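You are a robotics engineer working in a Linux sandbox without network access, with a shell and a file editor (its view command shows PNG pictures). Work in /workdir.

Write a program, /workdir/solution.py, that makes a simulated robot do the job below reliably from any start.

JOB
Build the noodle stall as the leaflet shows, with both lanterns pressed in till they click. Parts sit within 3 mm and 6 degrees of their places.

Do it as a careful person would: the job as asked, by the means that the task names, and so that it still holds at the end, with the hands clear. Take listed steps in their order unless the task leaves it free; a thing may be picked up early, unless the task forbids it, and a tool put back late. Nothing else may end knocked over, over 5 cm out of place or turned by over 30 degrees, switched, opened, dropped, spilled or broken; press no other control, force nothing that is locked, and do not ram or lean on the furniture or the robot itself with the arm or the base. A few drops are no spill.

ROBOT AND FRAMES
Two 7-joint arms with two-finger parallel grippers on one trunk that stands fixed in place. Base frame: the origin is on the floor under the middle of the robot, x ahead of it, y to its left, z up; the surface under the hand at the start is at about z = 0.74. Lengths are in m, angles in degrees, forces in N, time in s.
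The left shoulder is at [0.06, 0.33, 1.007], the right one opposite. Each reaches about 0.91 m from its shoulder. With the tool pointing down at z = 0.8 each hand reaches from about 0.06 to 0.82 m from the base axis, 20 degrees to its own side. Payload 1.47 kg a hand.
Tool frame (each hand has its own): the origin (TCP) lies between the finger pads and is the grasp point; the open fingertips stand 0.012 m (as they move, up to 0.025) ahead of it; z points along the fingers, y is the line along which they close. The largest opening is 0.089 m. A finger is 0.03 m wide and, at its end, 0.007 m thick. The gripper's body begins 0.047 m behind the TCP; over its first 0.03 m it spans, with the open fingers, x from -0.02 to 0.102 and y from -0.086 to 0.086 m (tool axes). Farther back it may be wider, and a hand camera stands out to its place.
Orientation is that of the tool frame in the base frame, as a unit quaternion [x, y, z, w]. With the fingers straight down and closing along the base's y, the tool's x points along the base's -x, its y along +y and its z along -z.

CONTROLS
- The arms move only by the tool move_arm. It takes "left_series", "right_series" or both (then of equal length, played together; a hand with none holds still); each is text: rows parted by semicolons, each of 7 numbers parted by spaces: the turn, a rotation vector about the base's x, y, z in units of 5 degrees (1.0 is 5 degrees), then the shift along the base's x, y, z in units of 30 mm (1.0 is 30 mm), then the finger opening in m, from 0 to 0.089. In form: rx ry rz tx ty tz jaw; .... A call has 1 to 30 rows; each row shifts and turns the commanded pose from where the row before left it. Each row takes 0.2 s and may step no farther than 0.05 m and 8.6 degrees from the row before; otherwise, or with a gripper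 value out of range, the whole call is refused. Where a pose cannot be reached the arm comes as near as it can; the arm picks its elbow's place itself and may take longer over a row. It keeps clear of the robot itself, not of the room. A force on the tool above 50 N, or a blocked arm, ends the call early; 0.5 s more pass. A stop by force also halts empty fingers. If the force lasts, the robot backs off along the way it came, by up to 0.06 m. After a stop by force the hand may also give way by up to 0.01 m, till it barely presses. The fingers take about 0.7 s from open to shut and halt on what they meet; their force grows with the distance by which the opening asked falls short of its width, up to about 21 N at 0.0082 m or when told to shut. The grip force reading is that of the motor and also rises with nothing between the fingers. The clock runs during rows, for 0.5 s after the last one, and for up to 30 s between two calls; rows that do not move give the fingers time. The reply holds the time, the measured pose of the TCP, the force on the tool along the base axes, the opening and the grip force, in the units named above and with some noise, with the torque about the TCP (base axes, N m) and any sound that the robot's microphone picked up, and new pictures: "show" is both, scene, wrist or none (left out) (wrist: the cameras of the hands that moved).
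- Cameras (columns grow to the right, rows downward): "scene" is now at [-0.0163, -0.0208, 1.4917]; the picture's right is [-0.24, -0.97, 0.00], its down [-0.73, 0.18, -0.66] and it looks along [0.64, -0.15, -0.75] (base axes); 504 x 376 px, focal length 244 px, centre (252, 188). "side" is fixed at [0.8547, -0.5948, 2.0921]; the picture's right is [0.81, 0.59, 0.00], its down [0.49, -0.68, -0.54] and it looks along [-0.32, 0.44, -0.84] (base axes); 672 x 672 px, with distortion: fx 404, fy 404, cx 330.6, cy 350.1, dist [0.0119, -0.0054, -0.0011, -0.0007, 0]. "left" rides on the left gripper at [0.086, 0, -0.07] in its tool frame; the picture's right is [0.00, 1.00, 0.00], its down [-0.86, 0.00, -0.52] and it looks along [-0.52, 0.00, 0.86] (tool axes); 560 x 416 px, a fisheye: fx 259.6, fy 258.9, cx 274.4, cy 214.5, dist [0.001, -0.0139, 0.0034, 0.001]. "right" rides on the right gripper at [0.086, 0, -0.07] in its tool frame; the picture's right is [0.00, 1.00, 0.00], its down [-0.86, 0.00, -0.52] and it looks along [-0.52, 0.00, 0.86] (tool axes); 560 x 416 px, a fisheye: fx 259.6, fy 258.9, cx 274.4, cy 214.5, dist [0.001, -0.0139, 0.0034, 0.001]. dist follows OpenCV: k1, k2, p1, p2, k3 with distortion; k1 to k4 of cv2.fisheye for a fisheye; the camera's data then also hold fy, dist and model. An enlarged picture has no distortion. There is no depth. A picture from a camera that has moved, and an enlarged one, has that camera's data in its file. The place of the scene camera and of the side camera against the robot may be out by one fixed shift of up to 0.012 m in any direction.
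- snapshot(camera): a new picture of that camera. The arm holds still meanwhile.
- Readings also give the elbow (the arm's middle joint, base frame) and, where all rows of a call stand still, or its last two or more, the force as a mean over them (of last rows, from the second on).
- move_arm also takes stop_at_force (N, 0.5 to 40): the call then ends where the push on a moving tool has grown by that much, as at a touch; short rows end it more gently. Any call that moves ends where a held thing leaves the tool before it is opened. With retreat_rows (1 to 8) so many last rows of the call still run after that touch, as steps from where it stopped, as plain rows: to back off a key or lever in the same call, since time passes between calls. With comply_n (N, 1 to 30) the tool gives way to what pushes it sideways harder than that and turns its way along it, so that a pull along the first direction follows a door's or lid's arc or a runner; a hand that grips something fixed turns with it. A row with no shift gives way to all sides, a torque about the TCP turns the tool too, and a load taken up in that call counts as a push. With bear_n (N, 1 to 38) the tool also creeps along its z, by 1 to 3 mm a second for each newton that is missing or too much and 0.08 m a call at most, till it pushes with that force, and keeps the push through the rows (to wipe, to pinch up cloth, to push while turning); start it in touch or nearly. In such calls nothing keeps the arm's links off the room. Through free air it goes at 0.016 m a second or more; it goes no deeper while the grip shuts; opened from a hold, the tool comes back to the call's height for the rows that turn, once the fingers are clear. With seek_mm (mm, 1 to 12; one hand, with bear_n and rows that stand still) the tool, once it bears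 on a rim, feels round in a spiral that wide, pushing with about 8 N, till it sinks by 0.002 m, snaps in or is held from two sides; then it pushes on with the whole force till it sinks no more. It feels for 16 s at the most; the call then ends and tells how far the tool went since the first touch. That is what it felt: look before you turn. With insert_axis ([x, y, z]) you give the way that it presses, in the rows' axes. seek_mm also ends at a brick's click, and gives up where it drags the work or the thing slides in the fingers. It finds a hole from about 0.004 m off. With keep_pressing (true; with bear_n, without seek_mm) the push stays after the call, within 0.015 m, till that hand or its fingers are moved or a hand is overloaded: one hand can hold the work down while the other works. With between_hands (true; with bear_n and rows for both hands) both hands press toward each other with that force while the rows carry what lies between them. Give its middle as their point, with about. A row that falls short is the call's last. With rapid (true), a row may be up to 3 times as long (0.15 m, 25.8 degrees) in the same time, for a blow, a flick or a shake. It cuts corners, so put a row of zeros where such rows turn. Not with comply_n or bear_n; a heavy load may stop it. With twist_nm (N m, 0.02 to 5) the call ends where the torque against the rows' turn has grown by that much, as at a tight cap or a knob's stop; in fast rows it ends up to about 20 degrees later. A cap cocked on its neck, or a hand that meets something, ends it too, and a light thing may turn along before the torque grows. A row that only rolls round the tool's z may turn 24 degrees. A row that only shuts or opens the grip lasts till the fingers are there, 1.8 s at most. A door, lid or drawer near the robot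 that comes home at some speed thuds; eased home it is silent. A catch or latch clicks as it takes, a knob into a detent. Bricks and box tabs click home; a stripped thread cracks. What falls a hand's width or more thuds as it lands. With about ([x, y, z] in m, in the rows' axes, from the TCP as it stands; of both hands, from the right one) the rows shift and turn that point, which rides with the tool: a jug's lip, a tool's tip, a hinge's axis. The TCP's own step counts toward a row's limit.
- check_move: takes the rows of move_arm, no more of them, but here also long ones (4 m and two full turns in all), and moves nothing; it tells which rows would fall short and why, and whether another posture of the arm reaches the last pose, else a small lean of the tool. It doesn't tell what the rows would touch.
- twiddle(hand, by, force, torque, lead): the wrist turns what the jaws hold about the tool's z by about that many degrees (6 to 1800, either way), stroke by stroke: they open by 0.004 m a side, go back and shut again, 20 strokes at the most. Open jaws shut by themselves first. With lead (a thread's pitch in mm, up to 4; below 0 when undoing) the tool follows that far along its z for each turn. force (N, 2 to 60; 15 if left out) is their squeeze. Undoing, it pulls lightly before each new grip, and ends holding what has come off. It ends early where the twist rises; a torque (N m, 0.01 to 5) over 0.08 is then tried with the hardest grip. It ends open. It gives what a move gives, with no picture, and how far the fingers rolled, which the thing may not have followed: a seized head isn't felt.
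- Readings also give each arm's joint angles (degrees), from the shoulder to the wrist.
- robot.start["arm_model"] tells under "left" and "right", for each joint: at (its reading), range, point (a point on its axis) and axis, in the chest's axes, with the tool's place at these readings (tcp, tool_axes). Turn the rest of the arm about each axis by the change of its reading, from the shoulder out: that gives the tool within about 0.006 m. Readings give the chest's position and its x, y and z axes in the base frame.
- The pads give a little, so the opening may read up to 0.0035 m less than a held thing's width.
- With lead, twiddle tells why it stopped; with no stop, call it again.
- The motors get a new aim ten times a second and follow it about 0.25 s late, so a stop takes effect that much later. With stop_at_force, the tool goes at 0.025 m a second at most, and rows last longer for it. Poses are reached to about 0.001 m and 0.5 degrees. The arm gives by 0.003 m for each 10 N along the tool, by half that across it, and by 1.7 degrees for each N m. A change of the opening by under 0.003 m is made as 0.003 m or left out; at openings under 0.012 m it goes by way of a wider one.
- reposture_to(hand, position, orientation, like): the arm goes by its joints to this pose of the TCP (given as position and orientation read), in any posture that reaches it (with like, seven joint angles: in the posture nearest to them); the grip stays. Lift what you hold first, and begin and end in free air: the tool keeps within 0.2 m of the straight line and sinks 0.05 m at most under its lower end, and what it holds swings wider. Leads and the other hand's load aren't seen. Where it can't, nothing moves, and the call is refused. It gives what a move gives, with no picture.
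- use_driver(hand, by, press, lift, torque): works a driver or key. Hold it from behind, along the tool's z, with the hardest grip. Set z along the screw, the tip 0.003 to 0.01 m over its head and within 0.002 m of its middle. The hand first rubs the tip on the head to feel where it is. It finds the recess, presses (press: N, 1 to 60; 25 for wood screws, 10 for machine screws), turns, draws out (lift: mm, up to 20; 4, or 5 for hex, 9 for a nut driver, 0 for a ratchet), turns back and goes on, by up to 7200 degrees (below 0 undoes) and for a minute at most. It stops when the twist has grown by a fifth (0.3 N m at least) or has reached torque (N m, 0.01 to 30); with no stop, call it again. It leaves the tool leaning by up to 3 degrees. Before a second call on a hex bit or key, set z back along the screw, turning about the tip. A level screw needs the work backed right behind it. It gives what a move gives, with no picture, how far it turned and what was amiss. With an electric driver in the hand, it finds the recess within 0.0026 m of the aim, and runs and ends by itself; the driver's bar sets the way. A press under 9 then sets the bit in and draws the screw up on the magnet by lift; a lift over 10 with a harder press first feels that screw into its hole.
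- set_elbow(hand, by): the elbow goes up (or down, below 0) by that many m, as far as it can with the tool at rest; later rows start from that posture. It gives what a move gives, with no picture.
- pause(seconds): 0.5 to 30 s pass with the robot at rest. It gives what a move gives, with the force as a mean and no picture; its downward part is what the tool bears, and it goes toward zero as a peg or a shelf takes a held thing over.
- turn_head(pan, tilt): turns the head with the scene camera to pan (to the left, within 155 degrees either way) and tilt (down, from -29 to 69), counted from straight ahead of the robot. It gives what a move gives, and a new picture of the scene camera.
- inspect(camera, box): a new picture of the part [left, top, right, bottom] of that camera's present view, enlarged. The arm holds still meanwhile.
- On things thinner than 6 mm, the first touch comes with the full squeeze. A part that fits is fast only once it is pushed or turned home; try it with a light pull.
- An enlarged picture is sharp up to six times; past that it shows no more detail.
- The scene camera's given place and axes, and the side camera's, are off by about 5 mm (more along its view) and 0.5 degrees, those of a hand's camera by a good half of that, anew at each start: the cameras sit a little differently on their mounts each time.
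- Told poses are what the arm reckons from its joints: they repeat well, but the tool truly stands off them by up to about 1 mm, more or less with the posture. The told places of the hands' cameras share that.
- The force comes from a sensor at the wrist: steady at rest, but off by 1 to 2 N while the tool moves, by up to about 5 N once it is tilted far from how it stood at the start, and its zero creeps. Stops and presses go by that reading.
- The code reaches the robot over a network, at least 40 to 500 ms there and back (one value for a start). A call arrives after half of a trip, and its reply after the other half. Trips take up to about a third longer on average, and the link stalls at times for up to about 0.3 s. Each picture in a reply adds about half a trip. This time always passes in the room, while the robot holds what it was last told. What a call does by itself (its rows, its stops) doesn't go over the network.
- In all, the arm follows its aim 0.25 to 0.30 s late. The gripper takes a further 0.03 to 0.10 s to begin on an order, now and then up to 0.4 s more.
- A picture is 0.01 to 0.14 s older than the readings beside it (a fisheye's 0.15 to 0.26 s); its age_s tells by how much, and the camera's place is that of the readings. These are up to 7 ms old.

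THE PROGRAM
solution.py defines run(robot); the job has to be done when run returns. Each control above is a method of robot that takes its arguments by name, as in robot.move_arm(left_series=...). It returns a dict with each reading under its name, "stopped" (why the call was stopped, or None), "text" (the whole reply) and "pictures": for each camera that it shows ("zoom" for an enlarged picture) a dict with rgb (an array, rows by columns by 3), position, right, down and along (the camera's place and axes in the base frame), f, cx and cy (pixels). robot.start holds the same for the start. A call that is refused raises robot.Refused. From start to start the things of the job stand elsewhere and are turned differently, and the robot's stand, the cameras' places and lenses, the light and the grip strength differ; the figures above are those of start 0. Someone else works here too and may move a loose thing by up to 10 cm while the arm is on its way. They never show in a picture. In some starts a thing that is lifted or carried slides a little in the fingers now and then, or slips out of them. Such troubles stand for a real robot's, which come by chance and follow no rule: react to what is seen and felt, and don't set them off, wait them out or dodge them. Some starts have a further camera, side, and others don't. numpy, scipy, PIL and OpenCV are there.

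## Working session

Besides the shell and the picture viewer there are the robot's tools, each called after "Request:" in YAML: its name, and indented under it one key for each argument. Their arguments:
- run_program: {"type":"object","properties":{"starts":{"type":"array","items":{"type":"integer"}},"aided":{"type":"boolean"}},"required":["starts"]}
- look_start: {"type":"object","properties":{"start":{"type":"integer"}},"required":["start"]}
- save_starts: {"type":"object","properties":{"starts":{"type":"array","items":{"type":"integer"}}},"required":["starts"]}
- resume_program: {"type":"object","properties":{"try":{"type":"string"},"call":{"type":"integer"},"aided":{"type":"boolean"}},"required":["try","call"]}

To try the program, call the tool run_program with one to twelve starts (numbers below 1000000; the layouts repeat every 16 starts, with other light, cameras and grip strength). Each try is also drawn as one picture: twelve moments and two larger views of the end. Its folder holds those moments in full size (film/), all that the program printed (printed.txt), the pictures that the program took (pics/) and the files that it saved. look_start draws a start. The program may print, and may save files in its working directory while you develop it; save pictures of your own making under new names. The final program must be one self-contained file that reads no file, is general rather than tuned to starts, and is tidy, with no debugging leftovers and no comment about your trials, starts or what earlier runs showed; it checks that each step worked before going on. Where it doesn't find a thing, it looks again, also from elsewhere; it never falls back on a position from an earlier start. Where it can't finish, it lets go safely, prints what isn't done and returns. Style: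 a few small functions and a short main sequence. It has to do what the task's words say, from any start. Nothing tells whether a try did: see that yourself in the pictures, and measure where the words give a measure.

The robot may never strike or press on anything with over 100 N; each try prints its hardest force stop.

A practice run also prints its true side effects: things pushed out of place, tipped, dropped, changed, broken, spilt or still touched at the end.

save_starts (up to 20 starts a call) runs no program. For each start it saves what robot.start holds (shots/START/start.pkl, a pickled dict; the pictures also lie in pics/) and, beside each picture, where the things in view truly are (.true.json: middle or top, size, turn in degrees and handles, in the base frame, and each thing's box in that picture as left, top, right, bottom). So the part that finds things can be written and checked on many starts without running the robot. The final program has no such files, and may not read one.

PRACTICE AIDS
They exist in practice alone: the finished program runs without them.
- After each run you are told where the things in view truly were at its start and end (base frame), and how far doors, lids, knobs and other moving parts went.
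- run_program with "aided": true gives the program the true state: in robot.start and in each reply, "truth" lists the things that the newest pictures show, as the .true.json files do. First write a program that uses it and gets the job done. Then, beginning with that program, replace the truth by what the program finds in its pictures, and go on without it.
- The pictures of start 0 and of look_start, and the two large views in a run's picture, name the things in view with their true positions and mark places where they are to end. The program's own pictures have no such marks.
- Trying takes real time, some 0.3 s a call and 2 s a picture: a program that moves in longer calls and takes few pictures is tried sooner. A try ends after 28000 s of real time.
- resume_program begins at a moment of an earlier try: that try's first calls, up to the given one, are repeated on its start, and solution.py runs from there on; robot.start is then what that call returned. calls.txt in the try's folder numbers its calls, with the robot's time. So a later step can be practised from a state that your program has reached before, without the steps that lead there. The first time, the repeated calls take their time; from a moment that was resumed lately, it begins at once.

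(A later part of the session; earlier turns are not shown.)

```bash
cd /workdir; cat src/c_vision.py src/d_arm.py
```

```text
# ---------------------------------------------------------------- seeing

# Colours as (log red/green, log blue/green).
PALETTE = [(WOOD, 0.35, -0.63), (WOOD, 0.38, -0.85), (BROWN, 0.56, -0.52), (BROWN, 0.85, -0.6),
           (RED, 1.7, -0.3), (BLUE, -0.55, 0.38), (BLUE, -0.25, 0.25), (TEAL, -0.75, -0.1), (TEAL, -0.5, -0.07),
           (WHITE, 0.05, -0.05), (MAT, -0.09, -0.14), (PALE, 0.2, -0.32)]

# How far it bears out a model's colour (row) that the picture shows another (column).
AGREEMENT = np.where(np.eye(KNOWN + 1), 1.0, -1.0 * np.isin(range(KNOWN + 1), (MAT, PALE)))
AGREEMENT[BLACK, PALE] = AGREEMENT[WOOD, PALE] = -0.5


def camera_pose(picture):
    T = pose(np.array(picture["position"]) * 1000)
    axes = np.column_stack([picture[axis] for axis in ("right", "down", "along")])
    T[:3, :3] = Rotation.from_matrix(axes).as_matrix()
    return T


class View:
    """An enlarged picture (these have no distortion) with its camera's pose and what hangs before it."""

    def __init__(self, picture, T, screens=()):
        self.rgb, self.T, self.screens = picture["rgb"].astype(np.float32), T, list(screens)
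        self.f, self.centre = picture["f"], np.array([picture["cx"], picture["cy"]]) - 0.5
        self.size = np.array(self.rgb.shape[1::-1])
        self.tones = cv2.GaussianBlur(16 * np.sqrt(self.rgb + 4), (0, 0), 0.8)

    def project(self, points, camera=None):
        local = carry(inv(self.T if camera is None else camera), points)
        return local[..., :2] / np.maximum(local[..., 2:], 1) * self.f + self.centre

    def shows(self, pixels, border=0):
        inside = (pixels >= border) & (pixels <= self.size - 1 - border)
        return inside[..., 0] & inside[..., 1]

    def on_level(self, pixels, z):
        rays = np.c_[(pixels - self.centre) / self.f, np.ones(len(pixels))] @ self.T[:3, :3].T
        return self.T[:3, 3] + rays * (z - self.T[2, 3]) / np.minimum(rays[:, 2:], -0.01)

    @cached_property
    def names(self):
        """Each pixel's colour name."""
        smooth = cv2.GaussianBlur(self.rgb, (0, 0), 1)
        light = np.log(smooth + 6) + 0.35 * (smooth / 255) ** 4
        red, blue = light[..., 0] - light[..., 1], light[..., 2] - light[..., 1]
        nearest = np.argmin([(red - r) ** 2 + (blue - b) ** 2 for _, r, b in PALETTE], 0)
        names = np.array([name for name, _, _ in PALETTE], np.uint8)[nearest]
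        bright = smooth.max(2)
        dark = bright < np.maximum(cv2.blur(bright, (25, 25)) * 0.65, np.where(names == WHITE, 70, 28))
        names[dark & np.isin(names, (WHITE, MAT, PALE))] = BLACK
        names[(bright > 210) & (names == BROWN)] = WOOD
        return names

    def colours(self, known):
        """The colour names, with KNOWN where a known thing stands that is not the mat."""
        mask = np.zeros_like(self.names)
        for thing in known + self.screens:
            for solid in thing.shape.solids:
                corners = carry(thing.T, solid.corners)
                corners = corners[dot(corners - self.T[:3, 3], self.T[:3, 2]) > 15]
                if len(corners) and solid.colour != MAT:
                    hull = cv2.convexHull(self.project(corners).round().astype(np.int32))
                    alike = np.isin(self.names, (solid.colour, BLACK, PALE) + (WOOD,) * (solid.colour == BROWN))
                    mask |= cv2.polylines(cv2.fillConvexPoly(0 * mask, hull, 1), [hull], True, 1, 4) & alike
        return np.where(mask, KNOWN, self.names)

    def contrast(self, pixels, normals, reach):
        """The strength of edges across each normal, from -reach to reach pixels."""
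        line = pixels[:, None] + np.arange(-reach - 1, reach + 2)[:, None] * normals[:, None]
        aside = normals[:, None, ::-1] * (1.5, -1.5)
        tones = sum(cv2.remap(self.tones, (line + k * aside).astype(np.float32), None, cv2.INTER_LINEAR,
                              borderMode=cv2.BORDER_REPLICATE) for k in (-1, 0, 1))
        return norm(tones[:, 2:] - tones[:, :-2], axis=2) / 6


def hidden(points, eye, things):
    """Which points these things hide from the eye."""
    result = np.zeros(len(points), bool)
    for thing in things:
        local, origin = carry(inv(thing.T), points), carry(inv(thing.T), eye)
        rays = unit(local - origin)
        for solid in thing.shape.solids:
            near = ~result & (norm(np.cross(rays, solid.centre - origin), axis=1) < solid.radius)
            if near.any() and solid.depth(origin) < 0:
                result[near] = solid.hides(local[near], origin)
    return result


def visible_edges(thing, view, others):
    """Points on the thing's edges that the view should show, and the edges' normals in the picture."""
    edges, eye = thing.shape.edges, carry(inv(thing.T), view.T[:3, 3])
    facing = dot(edges[:, 2:], unit(eye - edges[:, :1]))
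    drawn = (facing.prod(1) < 0) | (facing.max(1) > 0.2) & (dot(edges[:, 2], edges[:, 3]) < 0.85)
    points, ways = along_edges(edges[drawn], 4 * norm(eye - thing.kind.hub) / view.f)
    points, ahead = carry(thing.T, points), carry(thing.T, points + ways)
    keep = view.shows(view.project(points), 5)
    keep[keep] = ~hidden(points[keep], view.T[:3, 3], [thing] + others + view.screens)
    return points[keep], unit(view.project(ahead[keep]) - view.project(points[keep]))[:, ::-1] * (1, -1)


def nearest_edges(contrast, expected, window):
    """For each row of contrast: the offset of the edge that suits the expected one, and its strength."""
    before, peak, after = contrast[:, :-2], contrast[:, 1:-1], contrast[:, 2:]
    offsets = np.arange(peak.shape[1]) - peak.shape[1] // 2
    offsets = offsets + (0.5 * (before - after) / np.minimum(before - 2 * peak + after, -1e-6)).clip(-1, 1)
    strength = np.where((peak >= before) & (peak > after) & (peak > 2), peak / (peak + 4), 0)
    best = np.argmax(strength * np.exp(-0.5 * ((offsets - expected[:, None]) / window) ** 2), 1)
    rows = np.arange(len(best))
    return offsets[rows, best], strength[rows, best]


def best_match(contrast, jacobian, weights, spread):
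    """The step within the spread that lays the most model points on edges."""
    rng, step = np.random.default_rng(0), np.zeros(len(spread))
    chosen = np.searchsorted(np.cumsum(weights), np.linspace(0, weights.sum(), 300, endpoint=False))
    strength, jacobian = (contrast / (contrast + 6))[chosen].astype(np.float32), jacobian[chosen]
    reach = strength.shape[1] // 2
    for share, blur in ((1, 2.5), (0.35, 1.5), (0.12, 0.7)):
        smooth = cv2.GaussianBlur(strength, (0, 1), blur)
        trials = step + rng.normal(size=(3000, len(spread))) * spread * share * rng.uniform(0.1, 1.3, (3000, 1))
        columns = (trials @ jacobian.T + reach).round().clip(0, 2 * reach).astype(int)
        scores = smooth[np.arange(len(smooth)), columns].mean(1) - 0.004 * ((trials / spread) ** 2).sum(1)
        step = trials[np.argmax(scores)]
    return step


def fit(thing, views, others, spread, axes=np.eye(4), camera_spread=(0,) * 6):
    """Move the thing until its edges lie on the pictures' edges; return the share of them that do.

    spread says how far its pose may be off, in shifts along and turns about the given axes.
    With camera_spread, one correction to the views' cameras is found and applied as well.
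    """
    frame = pose(thing.hub, rotvec(axes))
    spread = np.r_[spread, camera_spread].astype(float)
    basis, spread = np.eye(12)[spread > 0], spread[spread > 0]
    total = np.zeros(len(spread))

    def motions(step):
        twist = step @ basis
        return frame @ pose(twist[:3], twist[3:6]) @ inv(frame), pose(twist[6:9], twist[9:])

    nudges = [motions(step) for step in 0.1 * np.eye(len(spread))]
    for reach in (45, 8, 6):
        jacobian, contrast = [], []
        for view in views:
            points, normals = visible_edges(thing, view, others)
            if len(points):
                pixels = view.project(points)
                jacobian.append(np.column_stack([dot(view.project(carry(move, points), view.T @ camera) - pixels,
                                                     normals) * 10 for move, camera in nudges]))
                contrast.append(view.contrast(pixels, normals, reach))
        if sum(map(len, contrast)) < 15:
            return 0.0
        weights = np.concatenate([np.full(len(rows), min(1, 100 / len(rows))) for rows in contrast])
        jacobian, contrast = np.concatenate(jacobian), np.concatenate(contrast)
        step = best_match(contrast, jacobian, weights, spread) if reach > 8 else 0 * total
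        for window in (3, 2, 1.5, 1, 1):
            offsets, strength = nearest_edges(contrast, jacobian @ step, window)
            weighted = jacobian.T * strength / (1 + ((offsets - jacobian @ step) / (0.6 * window)) ** 2) ** 2
            step = np.linalg.solve(weighted @ jacobian + np.diag(spread ** -2), weighted @ offsets - total / spread ** 2)
        move, camera = motions(step)
        total, thing.T = total + step, move @ thing.T
        for view in views:
            view.T = view.T @ camera
    return np.average((strength > 0) & (np.abs(offsets - jacobian @ step) < 1.2), weights=weights)


def measure(thing, views, others, spreads, axes=np.eye(4)):
    """Fit within the first spread; go by a wider one, and the last two views, only if that does clearly better."""
    start, best = thing.T, (-1, thing.T)
    for rank, spread in enumerate(spreads):
        if best[0] < 0.78:
            thing.T = start
            fit(thing, views[-2:] if rank else views, others, spread, axes)
            best = max(best, (fit(thing, views, others, spreads[0], axes) - 0.07 * bool(rank), thing.T), key=first)
    thing.T = best[1]
    return best[0]


def colour_fill(shape, poses, views, colours, stride=1):
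    """For each pose, how well the pictures' colours bear the shape out and end where it ends, from -1 to 1."""
    gain, weight = np.zeros(len(poses)), np.full(len(poses), 10 / stride)
    for view, names in zip(views, colours):
        cameras = inv(poses) @ view.T
        pixels = view.project(shape.skin[::stride], cameras)
        facing = (unit(cameras[:, :3, 3] - shape.skin.mean(0)) @ shape.normals[::stride].T).clip(0) * view.shows(pixels)
        seen, around = (cv2.remap(names, places.astype(np.float32), None, cv2.INTER_NEAREST, borderValue=KNOWN)
                        for places in (pixels, 2 * pixels - pixels.mean(1, keepdims=True)))
        gain += dot(facing, AGREEMENT[shape.colours[::stride], seen] - 0.5 * (around == shape.colours[::stride]))
        weight += dot(facing, np.where(seen == KNOWN, 0.3, 1))
    return gain / weight


def patch_pixels(names, colour, widest):
    """Pixels in patches of that colour that are no more than so many pixels wide."""
    _, labels, sizes, _ = cv2.connectedComponentsWithStats(np.isin(names, colour).astype(np.uint8))
    fitting = (sizes[:, 2:4].max(1) < widest)[labels] & (labels > 0)
    return np.argwhere(cv2.erode(fitting.astype(np.uint8), np.ones((3, 3))))[::2, ::-1]


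def guesses(kind, views, colours, floor):
    """Likely poses of a loose thing, best first. floor gives the height under points (NaN: not there)."""
    rng, found, size = np.random.default_rng(0), [], np.ptp(kind.shape.corners, axis=0).max()
    grid = size / 12 + 3
    patches = [patch_pixels(names, kind.colour, 2.5 * size * view.f / (view.T[2, 3] - floor(None)))
               for view, names in zip(views, colours)]

    def placed(rest, places):
        at = np.c_[places[:, :2], np.nan_to_num(floor(places), nan=floor(None))]
        return pose(at, places[:, 2:] * Z) @ rest

    def best_of(rest, trials, stride):
        """Of each row of trial places (x, y, yaw) the best, and its fill."""
        places = trials.reshape(-1, 3)
        fills = colour_fill(kind.shape, placed(rest, places), views, colours, stride) - np.isnan(floor(places))
        fills = fills.reshape(len(trials), -1)
        return trials[np.arange(len(trials)), fills.argmax(1)], fills.max(1)

    def improved(rest, places, share, count, stride):
        steps = rng.normal(size=(len(places), count, 3)) * (grid, grid, 12) * share * (np.arange(count) > 0)[:, None]
        return best_of(rest, places[:, None] + steps, stride)

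    for rest in kind.rests:
        height = floor(None) + carry(rest, kind.hub)[2]
        spots = np.concatenate([view.on_level(pixels, height)[:, :2] for view, pixels in zip(views, patches)])
        cells, counts = np.unique((spots[np.isfinite(floor(spots))] / grid).round(), axis=0, return_counts=True)
        yaws = range(0, 360, 15) if abs(rest[2, 2]) < 0.9 else [0] if kind.round else range(-90, 90, 15)
        trials = np.array([[(*cell * grid, yaw) for yaw in yaws] for cell in cells[np.argsort(-counts)[:20000 // len(yaws)]]])
        if len(trials):
            places, fills = best_of(rest, trials, 5)
            places, fills = improved(rest, places[np.argsort(-fills)[:250]], 0.5, 30, 5)
            distinct = []
            for _ in range(12):
                distinct.append(places[np.argmax(fills)])
                fills[norm((places - distinct[-1]) / (grid, grid, 30), axis=1) < 1.5] = -2
            places = np.array(distinct)
            for share in (0.5, 0.2):
                places, fills = improved(rest, places, share, 120, 1)
            found += zip(fills, placed(rest, places))
    poses = [T for fill, T in sorted(found, key=first, reverse=True) if fill > 0.1]
    return [T for i, T in enumerate(poses)
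            if all(norm(carry(T - other, kind.shape.corners), axis=1).max() > grid for other in poses[:i])]


def ribbing(T, views):
    """How plainly the pictures show rows of tiles on the front slope of a roof in this pose."""
    points = carry(T, [(-x, y, 33.8 - 0.42 * x) for x in range(20, 65) for y in (-60, 0, 60)])
    contrasts = []
    for view in views:
        pixels, above = view.project(points), angle(view.T[:3, 3] - points, Z) < 45
        across = unit(view.project(points + T[:3, 0]) - pixels)
        contrasts.append(view.contrast(pixels, across, 0)[above & view.shows(pixels, 5)])
    return np.median(np.r_[np.concatenate(contrasts).ravel(), 0])


def best_fit(kind, poses, views, spread, least):
    """Fit from each of these poses; the best outcome, or None if too few edges bear it out."""
    trials = [Thing(kind, T) for T in poses]
    supports = [fit(trial, views, [], spread) for trial in trials]
    return trials[np.argmax(supports)].T if max(supports, default=0) > least else None


# ---------------------------------------------------------------- the arms

DOWN = pose(turn=180 * Y)
LOOKING_JAW, WIDEST_JAW = 60, 88
STILL = [0] * 6


def fingertip(opening):
    """How far the fingertips stand ahead of the tool point."""
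    return np.sqrt(55 ** 2 - (opening / 2 - 9) ** 2) - 29.9


@lru_cache(None)
def gripper(narrow, wide):
    """The room that the hand takes up, in the tool frame, while it opens from narrow to wide."""
    tip, root, solids = fingertip(narrow), fingertip(wide), []
    for side in PAIR:
        def ring(dx, outer, z):
            outer = min(wide / 2 + outer, 90)
            return oblong(dx, outer - narrow / 2, z, y=side * (outer + narrow / 2) / 2)
        solids += [Solid(BLACK, ring(31, 7, root - 45), ring(31, 7, tip - 3), ring(26, 7, tip)),
                   Solid(BLACK, ring(20, 13, root - 45), ring(20, 13, tip - 10)),
                   Solid(BLACK, ring(30, 19, root - 55), ring(30, 19, tip - 37)),
                   Solid(BLACK, ring(26, 55, -95), ring(26, 55, tip - 55), ring(26, 30, tip - 44))]
    solids += [Solid(WHITE, oblong(84, 112, -155), oblong(80, 112, -85), oblong(58, 110, -42, x=5)),
               box(BLACK, 30, 50, -122, -78, x=-46), lathe(WHITE, (48, -290), (48, -155)),
               beam(BLACK, 34, (70, -61), (30, -115), (30, -145), (116, -100), (116, -61))]
    return Kind("hand", Shape(*solids), BLACK, downs=())


def steps_to(start, end, length, turn=6):
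    """Poses on the straight way to the end, at most this far apart."""
    shift, about = end[:3, 3] - start[:3, 3], rotvec(end @ inv(start))
    count = int(max(norm(shift) / length, norm(about) / turn)) + 1
    shares = np.arange(1, count + 1)[:, None] / count
    return list(pose(start[:3, 3] + shares * shift, shares * about) @ pose(turn=rotvec(start)))


class Arm:
    """One arm with its gripper and camera. aim is the pose it was last told, T the pose it reports."""

    def __init__(self, robot, side):
        self.robot, self.side, self.load, self.drift = robot, side, None, np.eye(4)
        joints = robot.start["arm_model"][side]
        self.shoulder = (np.array(robot.start["chest position"]) + joints["point"][1]) * 1000
        self.roll_sign = np.sign(np.dot(joints["axis"][6], joints["tool_axes"][2]))
        self.turn_sign = np.sign(joints["axis"][0][2])
        self.read(robot.start)
        self.aim, self.jaw, self.bias = self.T, self.width, self.force
        self.lens = robot.start["pictures"][side]
        self.mount, self.correction = inv(self.T) @ camera_pose(self.lens), np.eye(4)

    def read(self, reply):
        def value(name):
            return np.array(reply[f"{self.side}_{name}"], float)
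        turn = Rotation.from_quat(value("orientation")).as_rotvec(degrees=True)
        self.T = self.drift @ pose(value("position") * 1000, turn)
        self.width, self.force = float(value("gripper_width")) * 1000, value("contact_force")
        self.elbow, self.joints = value("elbow") * 1000, value("joint angles")
        self.roll = self.roll_sign * self.joints[6]
        self.stopped, self.text = reply["stopped"], reply["text"]
        if self.load:
            self.load.T = self.T @ self.hold

    def posture(self, T):
        """With the elbow up: the strain of these tool poses (inf: out of reach), the roll, wrist and elbow."""
        axis = T[..., :3, 2]
        flange = T[..., :3, 3] - 247 * axis
        forearm = unit(flange - self.shoulder)
        for _ in range(5):
            offset = unit(forearm - dot(forearm, axis)[..., None] * axis)
            wrist = flange - 76 * offset
            out, reach = unit(wrist - self.shoulder), norm(wrist - self.shoulder, axis=-1)
            up = unit(Z - out[..., 2:] * out)
            bend = np.arccos(((reach ** 2 + 351 ** 2 - 298 ** 2) / (702 * reach)).clip(-1, 1))[..., None]
            forearm = np.cos(bend + 0.22) * out - np.sin(bend + 0.22) * up
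        roll = np.degrees(np.arctan2(-dot(offset, T[..., :3, 1]), dot(offset, T[..., :3, 0])))
        limits = [(reach - 590) / 48, (310 - reach) / 48, (210 - norm((wrist - self.shoulder)[..., :2], axis=-1)) / 80,
                  (280 - norm(wrist - self.shoulder * (1, -1, 1), axis=-1)) / 100,
                  (45 - angle(forearm, axis)) / 20, (angle(forearm, axis) - 130) / 22]
        strain = sum(np.where(limit > 1, np.inf, 2 * limit.clip(0) ** 2) for limit in limits)
        return strain, roll, wrist, wrist - 351 * (np.cos(bend) * out - np.sin(bend) * up)

    def strain(self, T):
        strain, roll = self.posture(T)[:2]
        return strain + np.interp(np.abs(roll), (120, 140, 160, 172), (0, 0.3, 1, 6), right=np.inf)

    def hand(self):
        return Thing(gripper(round(self.width), round(self.width)), self.T)

    def outline(self):
        """Points on the hand and on what it holds, in the tool frame."""
        width = round(self.width if self.load else self.jaw)
        points = gripper(width, width).shape.outline
        return np.r_[points, carry(self.hold, self.load.shape.outline)] if self.load else points

    def rows(self, path):
        poses = np.array([self.aim, *path])
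        return np.c_[rotvec(poses[1:] @ inv(poses[:-1])) / 5, np.diff(poses[:, :3, 3], axis=0) / 30]

    def series(self, rows):
        lines = (" ".join(f"{value:.5f}" for value in [*row, self.jaw / 1000]) for row in rows)
        return {f"{self.side}_series": "; ".join(lines)}

    def reaches(self, path):
        try:
            return "short" not in self.robot.check_move(**self.series(self.rows(path)))["text"]
        except self.robot.Refused:
            return False

    def send(self, rows, **options):
        self.read(self.robot.move_arm(**self.series(rows), **options))
        if self.load and self.width < self.span * 0.6:
            part, self.load, self.aim = self.load, None, self.T
            part.lost = True
            raise Trouble(f"the {part.kind.name} slipped out of the fingers")

    def follow(self, path, **options):
        """Run through the poses, one a row. Returns whether it got to the end."""
        for i in range(0, len(path), 29):
            poses = path[i:i + 29]
            self.send([*self.rows(poses), STILL], **options)
            self.aim = poses[-1]
            offset = inv(self.aim) @ self.T
            off = max(norm(offset[:3, 3]), 2 * norm(rotvec(offset)))
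            if self.stopped or off > 1.8 and not options:
                self.aim = self.T
            if self.stopped or off > 10:
                return False
        return True

    def move(self, T, length=20):
        if not self.follow(steps_to(self.aim, T, length)):
            raise Trouble(f"the {self.side} arm did not get through")

    def settle(self, T, within=0.35):
        """Move to the pose and take out what the readings say is left over."""
        self.move(T, 8)
        for _ in range(3):
            offset = inv(T) @ self.T
            if norm((self.T - T)[:2, 3]) < within and norm(rotvec(offset)) < within:
                break
            self.move(self.aim @ inv(offset), 8)
        self.bias = self.force

    def lower(self, distance, force, length):
        """Go straight down until something resists. Returns whether anything did."""
        start, height = self.aim, self.T[2, 3]
        if self.follow(steps_to(start, raised(start, -distance), length), stop_at_force=force):
            return False
        self.aim = raised(start, self.T[2, 3] - height)
        return True

    def relax(self):
        """Give way until nothing pushes on the tool."""
        for _ in range(4):
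            push = self.force - self.bias
            if norm(push) > 1.6:
                self.send([np.r_[0, 0, 0, push * 0.4 / 30], STILL])
        self.aim = self.T

    def press(self, force):
        """Push down with this force while giving way to the sides. Returns whether something clicked."""
        self.send([STILL] * 8, bear_n=force, comply_n=1.5, insert_axis=[0, 0, -1])
        clicked = "snap" in self.text or "click" in self.text
        self.relax()
        return clicked

    def seek(self, radius, force):
        """Feel round for the hole under what the hand holds, and push it down there."""
        self.send([STILL], bear_n=force, seek_mm=radius, insert_axis=[0, 0, -1])
        self.relax()

    def wiggle(self, radius):
        """Bear down lightly and go round in circles, so that pegs which can sway find their holes."""
        t = np.linspace(0, 1, 29)
        circles = carry(spins(1440 * t), X) * radius * np.minimum(1, 7 * np.minimum(t, 1 - t))[:, None]
        self.send(self.rows(pose(circles[1:]) @ self.aim), bear_n=3, insert_axis=[0, 0, -1])
        self.relax()

    def grip(self, opening):
        self.jaw = opening
        self.send([STILL])

    def lift_elbow(self):
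        shortfall = self.posture(self.T)[3][2] - self.elbow[2]
        if shortfall > 20:
            self.read(self.robot.set_elbow(hand=self.side, by=(shortfall - 8) / 1000))
            self.aim = self.T

    def twisted(self):
        return np.abs(self.joints[[0, 2, 4]]).max() > 110 or self.joints[5] < 10

    def untwist(self):
        """Change to a posture that leaves every joint room to turn. The hand must be in free air."""
        T = inv(self.drift) @ self.aim
        x, y, _ = T[:3, 3] - self.shoulder
        like = [40 + self.turn_sign * np.degrees(np.arctan2(y, x)), -35, -35, 125, -20, 80,
                self.roll_sign * self.posture(self.aim)[1]]
        with suppress(self.robot.Refused):
            self.read(self.robot.reposture_to(hand=self.side, position=(T[:3, 3] / 1000).tolist(), like=like,
                                              orientation=Rotation.from_matrix(T[:3, :3]).as_quat().tolist()))
            self.aim = self.T

    def look(self, points):
        """An enlarged picture that shows these points."""
        local = carry(inv(self.T @ self.mount), points)
        pixels = unit(local[:, :2]) * np.radians(angle(local, Z)).clip(0, 0.8)[:, None] * self.lens["f"]
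        picture = enlarge(self.robot, self.side, self.lens, pixels)
        return View(picture, self.drift @ camera_pose(picture) @ self.correction, [self.hand()])

    def correct(self, change):
        """Take it that the arm stands off its readings by this much more."""
        self.drift, self.T, self.aim = change @ self.drift, change @ self.T, change @ self.aim
        if self.load:
            self.load.T = self.T @ self.hold


class Head:
    """The head's camera. drift is how far it stands off its told pose."""

    def __init__(self, robot):
        self.robot, self.lens, self.drift = robot, robot.start["pictures"]["scene"], np.eye(4)

    def turn(self, pan):
        self.lens = self.robot.turn_head(pan=pan, tilt=48)["pictures"]["scene"]

    def look(self, points=None):
        """An enlarged picture that shows these points, or all that there is to see."""
        local = np.array([(-9, -9, 1), (9, 9, 1)]) if points is None else \
            carry(inv(self.drift @ camera_pose(self.lens)), points)
        picture = enlarge(self.robot, "scene", self.lens, local[:, :2] / local[:, 2:] * self.lens["f"])
        return View(picture, self.drift @ camera_pose(picture))

    def correct(self, change):
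        self.drift = change @ self.drift


def enlarge(robot, camera, lens, pixels):
    """The part of a camera's view round these pixels, which are counted from its centre."""
    size, centre = np.array(lens["rgb"].shape[1::-1]), np.array([lens["cx"], lens["cy"]])
    low, high = pixels.min(0) + centre, pixels.max(0) + centre
    half = np.maximum((high - low) / 2 + 10, 48).clip(0, size / 2)
    middle = ((low + high) / 2).clip(half, size - half)
    return robot.inspect(camera=camera, box=np.r_[middle - half, middle + half].astype(int).tolist())["pictures"]["zoom"]
```

```bash
cd /workdir; cat src/e_plan.py src/f_bench.py
```

```text
# ---------------------------------------------------------------- planning

JAWS = pose(turn=180 * unit(X + Y))
GAP = 5


class Ground:
    """A height map of things, in cells of 1 mm, widened by several margins."""
    CORNER, SIZE, MARGINS = np.array([-200, -900]), np.array([1400, 1700]), (2, 5, 9, 16, 55)

    def __init__(self, things, level):
        heights = np.full(self.SIZE, level, np.float32)
        for thing in things:
            for solid in thing.shape.solids:
                corners = carry(thing.T, solid.corners)[:, :2] - self.CORNER
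                low, high = (np.clip(v, 0, self.SIZE).astype(int) for v in (corners.min(0), corners.max(0) + 2))
                x, y = (axis + corner for axis, corner in zip(np.ogrid[low[0]:high[0], low[1]:high[1]], self.CORNER))
                top, bottom = np.full(high - low, np.inf), np.full(high - low, -np.inf)
                for a, b, c, d in solid.planes @ inv(thing.T):
                    if c > 1e-4:
                        top = np.minimum(top, (a * x + b * y + d) / -c)
                    else:
                        bottom = np.maximum(bottom, (a * x + b * y + d) / max(-c, 1e-4))
                patch = heights[low[0]:high[0], low[1]:high[1]]
                np.maximum(patch, top, out=patch, where=top >= bottom)
        self.level, self.maps = level, {}
        for before, margin in zip((0,) + self.MARGINS, self.MARGINS):
            form = cv2.MORPH_ELLIPSE if margin < 20 else cv2.MORPH_RECT
            heights = cv2.dilate(heights, cv2.getStructuringElement(form, (2 * (margin - before) + 1,) * 2))
            self.maps[margin] = heights

    def overlap(self, points, margin):
        """How far each set of points must rise to clear everything within that margin sideways."""
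        i, j = np.moveaxis((points[..., :2] - self.CORNER + 0.5).clip(0, self.SIZE - 1).astype(int), -1, 0)
        return (self.maps[margin][i, j] - points[..., 2]).max(-1)

    def arm_overlap(self, arm, poses):
        wrist, elbow = arm.posture(poses)[2:]
        return self.overlap(np.stack([wrist + share * (elbow - wrist) for share in (0, 0.2, 0.4)], -2), 55) + 60

    def crowding(self, arm, poses, hand):
        """A cost for how near the hand comes to things at these poses (inf: it touches)."""
        points = carry(poses, hand.shape.outline)
        costs = [np.where(self.overlap(points, margin) > -gap, cost, 0)
                 for margin, gap, cost in ((2, 1.5, np.inf), (5, 2, 3), (9, 4, 1))]
        return sum(costs) + np.where(self.arm_overlap(arm, poses) > 0, np.inf, 0)

    def rise(self, arm, poses, points):
        """How far these poses must rise for the hand and its load to pass freely."""
        return np.maximum(self.overlap(carry(poses, points), 16) + 14, self.arm_overlap(arm, poses))


def sweep(start, end, whole_turns, bulge, power):
    """Tool poses from start to end, turning about the vertical by so many whole turns more.

    The higher the power, the more upright the tool is on the way.
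    """
    leans = [swing(-Z, T[:3, 2]) for T in (start, end)]
    begin, finish = (pose(turn=-lean) @ pose(turn=rotvec(T)) for lean, T in zip(leans, (start, end)))
    yaw, shift = rotvec(finish @ inv(begin))[2] + 360 * whole_turns, (end - start)[:3, 3]
    tilting = norm(leans[1] - leans[0]) if power == 1 else power * norm(leans, axis=1).max()
    t = np.linspace(0, 1, int(max((norm(shift) + 3 * norm(bulge)) / 24, (abs(yaw) + tilting) / 7)) + 2)[:, None]
    at = start[:3, 3] + t * shift + np.sin(np.pi * t) * bulge
    return pose(at, (1 - t) ** power * leans[0] + t ** power * leans[1]) @ spins(t[:, 0] * yaw) @ begin


def route(arm, end, ground, points, onward=()):
    """The lowest free way for the hand to that pose: straight up, across, and straight down.

    The arm must be able to go on from there through the onward poses. None if there is no such way.
    """
    options = []
    for bulge, power, whole_turns in product((0 * X, -70 * X, 70 * X, 90 * Y, -90 * Y), (1, 4), (0, 1, -1)):
        path = sweep(arm.aim, end, whole_turns, bulge, power)
        roll = np.unwrap(arm.posture(path)[1], period=360)
        roll += 360 * np.round((arm.roll - roll[0]) / 360)
        over_loose = ground.level + 68 - carry(path, points)[..., 2].min(1)
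        needed = path[:, 2, 3] + np.maximum(ground.rise(arm, path, points), over_loose).clip(0)
        apart = np.abs(np.subtract.outer(*[np.arange(len(path))] * 2))
        path[:, 2, 3] = (needed - 15 * (apart - 1).clip(0)).max(1)
        strain = arm.posture(path)[0].clip(0, 4).max() + (np.abs(roll[len(path) // 5:]).max() - 165).clip(0) / 10
        options.append((norm(bulge) + len(path) / 2 + np.ptp(np.r_[path[:, 2, 3], end[2, 3]]) + 20 * strain, path))
    for _, path in sorted(options, key=first)[:16]:
        if arm.reaches([*path[:-1:len(path) // 22 + 1], path[-1], end, *onward]):
            return steps_to(arm.aim, path[0], 20) + list(path) + steps_to(path[-1], end, 20)
    return None


Grip = namedtuple("Grip", "pose width opening cost")


def grip_on(kind, frame, bite, gap, cost):
    """The grip that closes along the frame's x axis, comes along its -z and passes its origin by the bite."""
    points = carry(inv(frame), kind.shape.outline)
    between = points[(np.abs(points[:, 1]) < 15) & (points[:, 2] > -bite) & (points[:, 2] < 25)]
    width = int(round(np.ptp(between[:, 0]))) if len(between) else 0
    if not 3 < width < WIDEST_JAW - 2:
        return None
    T = frame @ pose((between[:, 0].max() - width / 2) * X) @ JAWS @ pose((bite - fingertip(width)) * Z)
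    grip = Grip(T, width, min(max(width + 2 * gap, 16), WIDEST_JAW), cost)
    hand = open_hand(grip).shape
    return None if kind.shape.contains(carry(T, hand.outline)) or hand.contains(carry(inv(T), kind.shape.outline)) else grip


def open_hand(grip):
    return gripper(grip.width + 1, grip.opening)


@lru_cache(None)
def proper_grips(kind):
    """The grips by which such a part can be put in, in the part's frame."""
    pitches = range(-180, 180, 10) if kind.round else range(-40, 41, 10)
    grips = []
    for shift, pitch, flip, bite, aside in product(kind.shifts, pitches, (0, 180), kind.bites, kind.asides):
        frame = pose(kind.hub + shift * Y, pitch * X) @ spins(flip) @ pose(aside * Y)
        end_on = max(0, 1 - angle(carry(frame, (0, 86, 70 + fingertip(kind.width) - bite)) - kind.hub, Z) / 40)
        cost = abs(shift) / 25 + abs(aside) / 14 + 2 * (1 - bite / kind.bites[0]) + 2 * end_on
        grips.append(grip_on(kind, frame, bite, GAP, cost))
    return [grip for grip in grips if grip]


@lru_cache(None)
def makeshift_grips(kind):
    """More grips, which are good enough to move such a part aside."""
    grips = []
    for (y, z, across), pitch, flip in product([(0, kind.hub[2], X), *kind.holds], range(-180, 180, 15), (0, 180)):
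        for bite, skew in product((8, 4, 2), (0, -25, 25) if kind.round else (0,)):
            frame = pose((0, y, z), swing(X, across)) @ pose(turn=pitch * X) @ spins(flip + skew)
            grips.append(grip_on(kind, frame, bite, 3, 1 + 6 / bite + abs(skew) / 10))
    return proper_grips(kind) + [grip for grip in grips if grip]


class Station:
    """A place where a part is taken or put down, with the tool's poses there for each grip.

    failures are the arms and tool poses that did not work here before.
    """

    def __init__(self, kind, T, grips, ground, failures=()):
        lying = kind.round and abs(T[2, 2]) < 0.9
        level = spins(np.degrees(np.arctan2(-T[2, 0], T[2, 1])) if lying else 0)
        self.kind, self.grips, self.ground, self.failures, self.known = kind, grips, ground, failures, {}
        self.tools = T @ level @ kind.turns @ np.array([grip.pose for grip in grips])[:, None]

    def awkward(self, arm):
        """For each grip and each of the part's turns, what speaks against it for this arm."""
        if arm not in self.known:
            lean, cant = angle(self.tools[..., :3, 2], -Z), np.abs(self.tools[..., 2, 1])
            doubt = sum(1.5 + 3 * (dot(self.tools[..., :3, :3], tool[:3, :3]).sum(-1) > 2.8)
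                        for other, tool in self.failures if other is arm)
            cost = np.where((lean > 62) | (cant > 0.3), np.inf, lean / 40 + (lean / 45) ** 2 + 10 * cant + doubt)
            tools = self.tools[np.isfinite(cost)]
            cost[np.isfinite(cost)] += arm.strain(tools) + arm.strain(raised(tools, 60 + self.kind.sink))
            self.known[arm] = cost
        return self.known[arm]

    def choices(self, arm, grip):
        """The tool poses with this grip that the arm can take, and their whole costs."""
        if (arm, grip) not in self.known:
            cost = self.awkward(arm)[grip]
            tools = self.tools[grip][np.isfinite(cost)]
            cost = cost[np.isfinite(cost)] + self.ground.crowding(arm, tools, open_hand(self.grips[grip]))
            self.known[arm, grip] = tools[np.isfinite(cost)], cost[np.isfinite(cost)]
        return self.known[arm, grip]


Transfer = namedtuple("Transfer", "cost arm grip here there final", defaults=(np.inf, None, None, None, None, True))


def plan_transfer(start, end, arms):
    """The best arm, and its poses here and there, to take a part from one station to another in one grip."""
    best, costs = Transfer(), np.array([grip.cost for grip in start.grips])
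    for rank, arm in enumerate(arms):
        least = rank + costs + start.awkward(arm).min(1) + end.awkward(arm).min(1)
        for grip in np.argsort(least):
            if least[grip] >= best.cost:
                break
            here, cost_here = start.choices(arm, grip)
            there, cost_there = end.choices(arm, grip) if len(here) else ((), ())
            if len(there):
                rolls = arm.posture(here)[1][:, None], arm.posture(there)[1]
                turning = np.abs(rolls[0] - rolls[1]) / 300 + np.abs(rolls[0] - arm.roll) / 600
                total = rank + costs[grip] + cost_here[:, None] + cost_there + turning
                i, j = np.unravel_index(np.argmin(total), total.shape)
                if total[i, j] < best.cost:
                    best = Transfer(total[i, j], arm, start.grips[grip], here[i], there[j])
    return best


def free_places(part, base, ground):
    """Pairs of poses on the mat to let the part go in and for it to rest in, near and well clear ones first."""
    places = np.array(list(product(range(-210, 61, 30), range(-390, 391, 30), [MAT_TOP], range(0, 360, 30))))
    pairs = base @ pose(places[:, :3], places[:, 3:] * Z)[:, None, None] @ np.array(part.kind.stages)
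    pairs = np.random.default_rng(0).permutation(pairs.reshape(-1, 2, 4, 4))[:2500]
    x, y, _ = np.moveaxis(carry(inv(base) @ pairs[:, 1], part.shape.corners), -1, 0)
    on_mat = ((x > -230) & (x < 80) & (np.abs(y) < 410)).all(1)
    pairs = pairs[on_mat & (ground.overlap(carry(pairs[:, 1], part.shape.outline), 16) < 1)]
    crowding = ground.overlap(carry(pairs[:, 1], part.shape.corners), 55).clip(10)
    return pairs[np.argsort(crowding + norm(pairs[:, 1, :3, 3] - part.hub, axis=1) / 10)]


def plan_direct(part, goal, arms, ground):
    """The transfer that takes the part to the goal in one grip."""
    end = Station(part.kind, goal, proper_grips(part.kind), ground, part.failed_puts)
    return plan_transfer(Station(part.kind, part.T, end.grips, ground, part.failed_takes), end, arms)


def plan_detour(part, goal, arms, base, ground):
    """The transfer to a place on the mat from which the part can be taken to the goal."""
    kind, best = part.kind, Transfer()
    start = Station(kind, part.T, makeshift_grips(kind), ground, part.failed_takes)
    end = Station(kind, goal, proper_grips(kind), ground, part.failed_puts)
    if plan_transfer(start, start, arms).arm:
        for tried, (T, rest) in enumerate(free_places(part, base, ground)[:150]):
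            if tried > 20 and best.cost < 40:
                break
            cost = 2 + min(plan_transfer(Station(kind, rest, end.grips, ground), end, arms).cost, 40)
            if cost < best.cost:
                move = plan_transfer(start, Station(kind, raised(T, 3), start.grips, ground), arms)
                best = min(best, move._replace(cost=cost + move.cost, final=False), key=first)
    return best


def plan_look(point, arms, ground, things, distance, slant, roll, aside):
    """The arm and the tool pose to see the point from about that distance and slant, at about that roll."""
    leans = [0 * X] + [lean * carry(spins(way), X) for lean in (12, 25, 40) for way in range(0, 360, 30)]
    turns = (pose(turn=leans)[:, None] @ spins(range(0, 360, 15)) @ DOWN).reshape(-1, 4, 4)
    hand, options = gripper(LOOKING_JAW, LOOKING_JAW).shape.outline, []
    for (rank, arm), stretch in product(enumerate(arms), (1, 1.3, 1.7)):
        cameras = turns @ arm.mount
        sight = unit(cameras[:, :3, :3] @ (aside, -0.14, 1))
        poses = pose(point - stretch * distance * sight - cameras[:, :3, 3]) @ turns
        wanted = arm.roll if roll is None else roll
        costs = (2 * rank + 5 * (stretch - 1) + arm.strain(poses) + angle(turns[:, :3, 2], -Z) / 40
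                 + np.abs(angle(sight, -Z) - slant) / 15 + np.abs(arm.posture(poses)[1] - wanted) / 60)
        options += [(cost, arm, T) for cost, T in zip(costs, poses) if cost < np.inf]
    for screens, (_, arm, T) in product((things, []), sorted(options, key=first)[:1500]):
        if ground.rise(arm, T, hand) < 0 and not hidden(point[None], (T @ arm.mount)[:3, 3], screens)[0]:
            return arm, T
    raise Trouble("no free place to look from")


# ---------------------------------------------------------------- the bench

SHOULDER = Kind("shoulder", Shape(lathe(WHITE, (85, -400), (85, 70))), WHITE, downs=())
TABLE_HEIGHT = 740
SPOTS = [(-180, -170, 20), (-180, -420, 20), (80, -420, 20), (80, -170, 20),
         (40, 100, 20), (20, 320, 20), (-180, 320, 20), (-180, 70, 20)]

# How far a pose may be off, in shifts and turns: of a part just spotted, one seen from afar, one that
# stands in a known place, and (along the tool's axes) one that is held and one that slid in the fingers.
SPOTTED, RESTING, STEADY = (3, 3, 3, 4, 4, 5), (4, 4, 1.5, 2, 2, 5), (1, 1, 0.7, 0.7, 0.7, 1)
HELD, SLID = (2, 0.7, 2, 1.5, 3, 1.5), np.array((7, 0.7, 7, 1.5, 10, 1.5))


class Bench:
    """What the robot knows of its bench, and its means of looking and moving there."""

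    def __init__(self, robot):
        self.head, self.arms, self.busy = Head(robot), [Arm(robot, "right"), Arm(robot, "left")], None
        self.base, self.leaflet, self.parts = Thing(BASE), Thing(LEAFLET), [Thing(kind) for kind, _ in PACKED]

    def things(self, *without):
        """Everything whose place is known, but for these."""
        fixed = [Thing(SHOULDER, pose(arm.shoulder)) for arm in self.arms] + [Thing(BENCH, self.base.T)]
        return [t for t in fixed + [self.base, self.leaflet] + self.parts if t.T is not None and t not in without]

    def ground(self, *without):
        return Ground(self.things(*without), self.base.T[2, 3] + TABLE_TOP)

    def floor(self, points, level=None):
        """The height of the table, mat or base under these points (NaN off the table); the mat's for None."""
        if level:
            return level if points is None else np.where(norm(points[:, :2], axis=1) < 1000, level, np.nan)
        if points is None:
            return self.base.T[2, 3] + MAT_TOP
        x, y, _ = carry(inv(self.base.T), points[:, :2] @ np.eye(2, 3)).T
        zones = [(abs(x + 20) < 85) & (abs(y) < 100), (abs(x + 75.5) < 163.5) & (abs(y) < 418),
                 (abs(x - 50) < 335) & (abs(y) < 620) & ((x < 110) | (y > -360))]
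        heights = self.base.T[2, 3] + np.select(zones, (0, MAT_TOP, TABLE_TOP), np.nan)
        if self.leaflet.T is not None:
            x, y, _ = carry(inv(self.leaflet.T), points[:, :2] @ np.eye(2, 3) + self.leaflet.T[2, 3] * Z).T
            heights[(x > 0) & (abs(y) < 210)] = np.nan
        return heights

    def headroom(self, arm, T, least):
        """How far over that pose the hand, and what it holds, is in free air."""
        return max(least, self.ground(arm.load).rise(arm, T, arm.outline()))

    def travel(self, arm, T, onward=()):
        """Take the hand, and what it holds, to that pose. The other arm is put out of the way first."""
        if self.busy not in (arm, None):
            self.park(self.busy)
        self.busy = arm
        self.arms.sort(key=lambda other: other is not arm)
        if not self.steer(arm, T, onward):
            self.park(arm)
            self.busy = arm
            if not self.steer(arm, T, onward):
                raise Trouble(f"there is no free way for the {arm.side} arm")

    def steer(self, arm, T, onward=()):
        arm.lift_elbow()
        path = route(arm, T, self.ground(arm.load), arm.outline(), onward)
        if path and not arm.follow(path):
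            raise Trouble(f"the {arm.side} arm did not get through")
        arm.lift_elbow()
        return bool(path)

    def parking(self, arm):
        """A pose out of the other arm's way, from which the hand's camera sees the base."""
        aside = np.clip(arm.shoulder[1], max(-250, self.base.T[1, 3] - 460 - arm.shoulder[1]), 250)
        at = arm.shoulder + (np.sqrt(310 ** 2 - aside ** 2), aside, 220)
        x, y, _ = self.base.hub - at
        return pose(at, np.degrees(np.arctan2(y, x)) * Z) @ pose(turn=-20 * Y) @ DOWN @ pose(200 * Z)

    def park(self, arm):
        arm.jaw = arm.jaw if arm.load else WIDEST_JAW
        if not self.steer(arm, self.parking(arm)):
            arm.move(raised(arm.aim, max(0, self.base.T[2, 3] + 380 - arm.T[2, 3])))
            arm.untwist()
            if not self.steer(arm, self.parking(arm)):
                raise Trouble(f"the {arm.side} arm cannot get out of the way")
        if arm.twisted():
            arm.untwist()
        self.busy = None

    def look_at(self, point, radius, distance=250, slant=22, roll=None, aside=0, arms=None, past=()):
        """Bring a hand camera before the point and picture what lies round it."""
        arm, T = plan_look(point, arms or self.arms, self.ground(), self.things(*past), distance, slant, roll, aside)
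        arm.jaw = LOOKING_JAW
        self.travel(arm, T)
        return arm.look(point + circle(radius, 0))

    def find(self, thing, views):
        """Search the pictures for a thing whose place is not known. Returns whether it was found."""
        others, ground = self.things(thing), self.ground(thing)
        colours, best = [view.colours(others) for view in views], (1.0, None)
        poses = [T for T in (thing.T, thing.origin) if T is not None] + guesses(thing.kind, views, colours, self.floor)
        for thing.T in [T for T in poses if np.mean(ground.overlap(carry(T, thing.shape.skin)[:, None], 2) > 5) < 0.15][:10]:
            support = fit(thing, views, others, SPOTTED)
            if support > 0.55:
                score = support + colour_fill(thing.shape, thing.T[None], views, colours)[0]
                best = max(best, (score, thing.T), key=first)
        thing.T, thing.lost = best[1], False
        if thing.T is not None and thing.kind is ROOF:
            thing.T = max(thing.T @ spins((0, 180)), key=lambda T: ribbing(T, views))
        return thing.T is not None

    def search(self, part):
        """Look for a part that is not where it was thought to be: there first, then all over the bench."""
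        spots = carry(self.base.T, SPOTS)
        if part.T is not None:
            last = np.r_[part.hub[:2], spots[0, 2]]
            spots = np.r_[[last, last], spots[np.argsort(norm(spots - last, axis=1))]]
        views, before = [], part.T
        for spot, (slant, roll) in [*zip(spots, cycle([(0, None), (35, None)])), *zip(spots, cycle([(35, -90), (35, 90)]))]:
            part.T = before
            views.append(self.look_at(spot, 170, 260, slant, roll))
            if self.find(part, views[-3:]):
                return
        raise DeadEnd(f"the {part.kind.name} is not to be seen")

    def watch(self, arm, points):
        """Pictures of these points on the stall from this arm, the other arm and the head, all tied to the base."""
        whole, result = np.r_[carry(self.base.T, PLATE.corners), points], []
        for eye in (*sorted(self.arms, key=lambda other: other is not arm), self.head):
            views = [eye.look(whole)] + ([eye.look(points)] if eye is arm else [])
            for view in views:
                view.screens = [arm.hand()]
            seen = Thing(BASE, self.base.T)
            if fit(seen, views, self.things(self.base), (2, 2, 1.5, 0.1, 0.1, 0.3)) > 0.55:
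                change = self.base.T @ inv(seen.T)
                eye.correct(change)
                for view in views:
                    view.T = change @ view.T
            elif eye is not arm:
                continue
            result += views
        return result

    def find_base(self):
        """Find the base with the head camera. If need be, turn the head and take the hands from before it."""
        for pan in (0, -30, 30, 0):
            for T in self.base_guesses(self.head.look())[:4]:
                self.base.T = self.spot_base(self.head.look(carry(T, circle(220, 0))))
                if self.base.T is not None:
                    return
            self.head.turn(pan)
            for arm in self.arms:
                arm.follow(steps_to(arm.aim, pose(arm.shoulder + (320, 0, 60), rotvec(arm.aim)), 20))
        raise Trouble("the base is not to be seen")

    def base_guesses(self, view):
        return guesses(BASE_ON_MAT, [view], [view.colours([])], lambda points: self.floor(points, TABLE_HEIGHT))

    def spot_base(self, view):
        return best_fit(BASE, self.base_guesses(view), [view], (8, 8, 5, 0, 0, 4), 0.6)

    def find_leaflet(self):
        """Clear the arms from before the head camera and find the leaflet, which stands behind the base."""
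        for arm in self.arms:
            _, y, z = carry(inv(self.base.T), arm.T[:3, 3])
            arm.move(pose((0, max(0, -450 - y), max(0, 300 - z))) @ arm.aim)
        for arm in self.arms[::-1]:
            self.park(arm)
        view = self.head.look(carry(self.base.T, box(WHITE, 400, 600, -30, 280, 100).corners))
        fit(self.base, [view], [], (4, 4, 4, 0, 0, 2))
        poses = [self.base.T @ pose((x, y, TABLE_TOP), yaw * Z)
                 for x, y, yaw in product((120, 180), (-50, 0, 50, 100), (-4, 4, 12))]
        self.leaflet.T = best_fit(LEAFLET, poses, [view], (25, 20, 2, 0, 1, 5), 0.5)

    def calibrate(self, arm, leading):
        """Find how the hand's camera sits on its mount, and the base's pose, from several sides."""
        looks = [(30, -125, 0.5), (20, -60, -0.5), (25, 0, 0.5), (48, 60, 0), (30, 125, -0.5)][::1 if arm.roll < 0 else -1]
        views, before = [], self.base.T
        for slant, roll, aside in looks:
            view = self.look_at(carry(self.base.T, -20 * X), 135, 240, slant, roll, aside, [arm], [self.base])
            seen = self.spot_base(view)
            if seen is not None:
                self.base.T = seen if leading else self.base.T
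                views.append(view)
        if len(views) < 2:
            raise Trouble(f"the {arm.side} hand's camera does not show the base")
        told, seen = views[0].T, Thing(BASE, self.base.T)
        for _ in range(2):
            fit(seen, views, [], (4, 4, 4, 0.05, 0.05, 1), camera_spread=(3, 3, 3, 0.3, 0.3, 0.3))
        arm.correction = inv(told) @ views[0].T
        if leading:
            change, self.base.T = seen.T @ inv(before), seen.T
            self.head.correct(change)
            if self.leaflet.T is not None:
                self.leaflet.T = change @ self.leaflet.T
        arm.correct(self.base.T @ inv(seen.T))

    def survey(self):
        """Look over the whole bench for the parts."""
        views = [self.look_at(spot, 200, 300) for spot in carry(self.base.T, SPOTS)]
        for part, (_, rack) in zip(self.parts, PACKED):
            part.T = rack and self.base.T @ pose(rack)
        for part in self.parts:
            if part.T is None:
                self.find(part, views)
```

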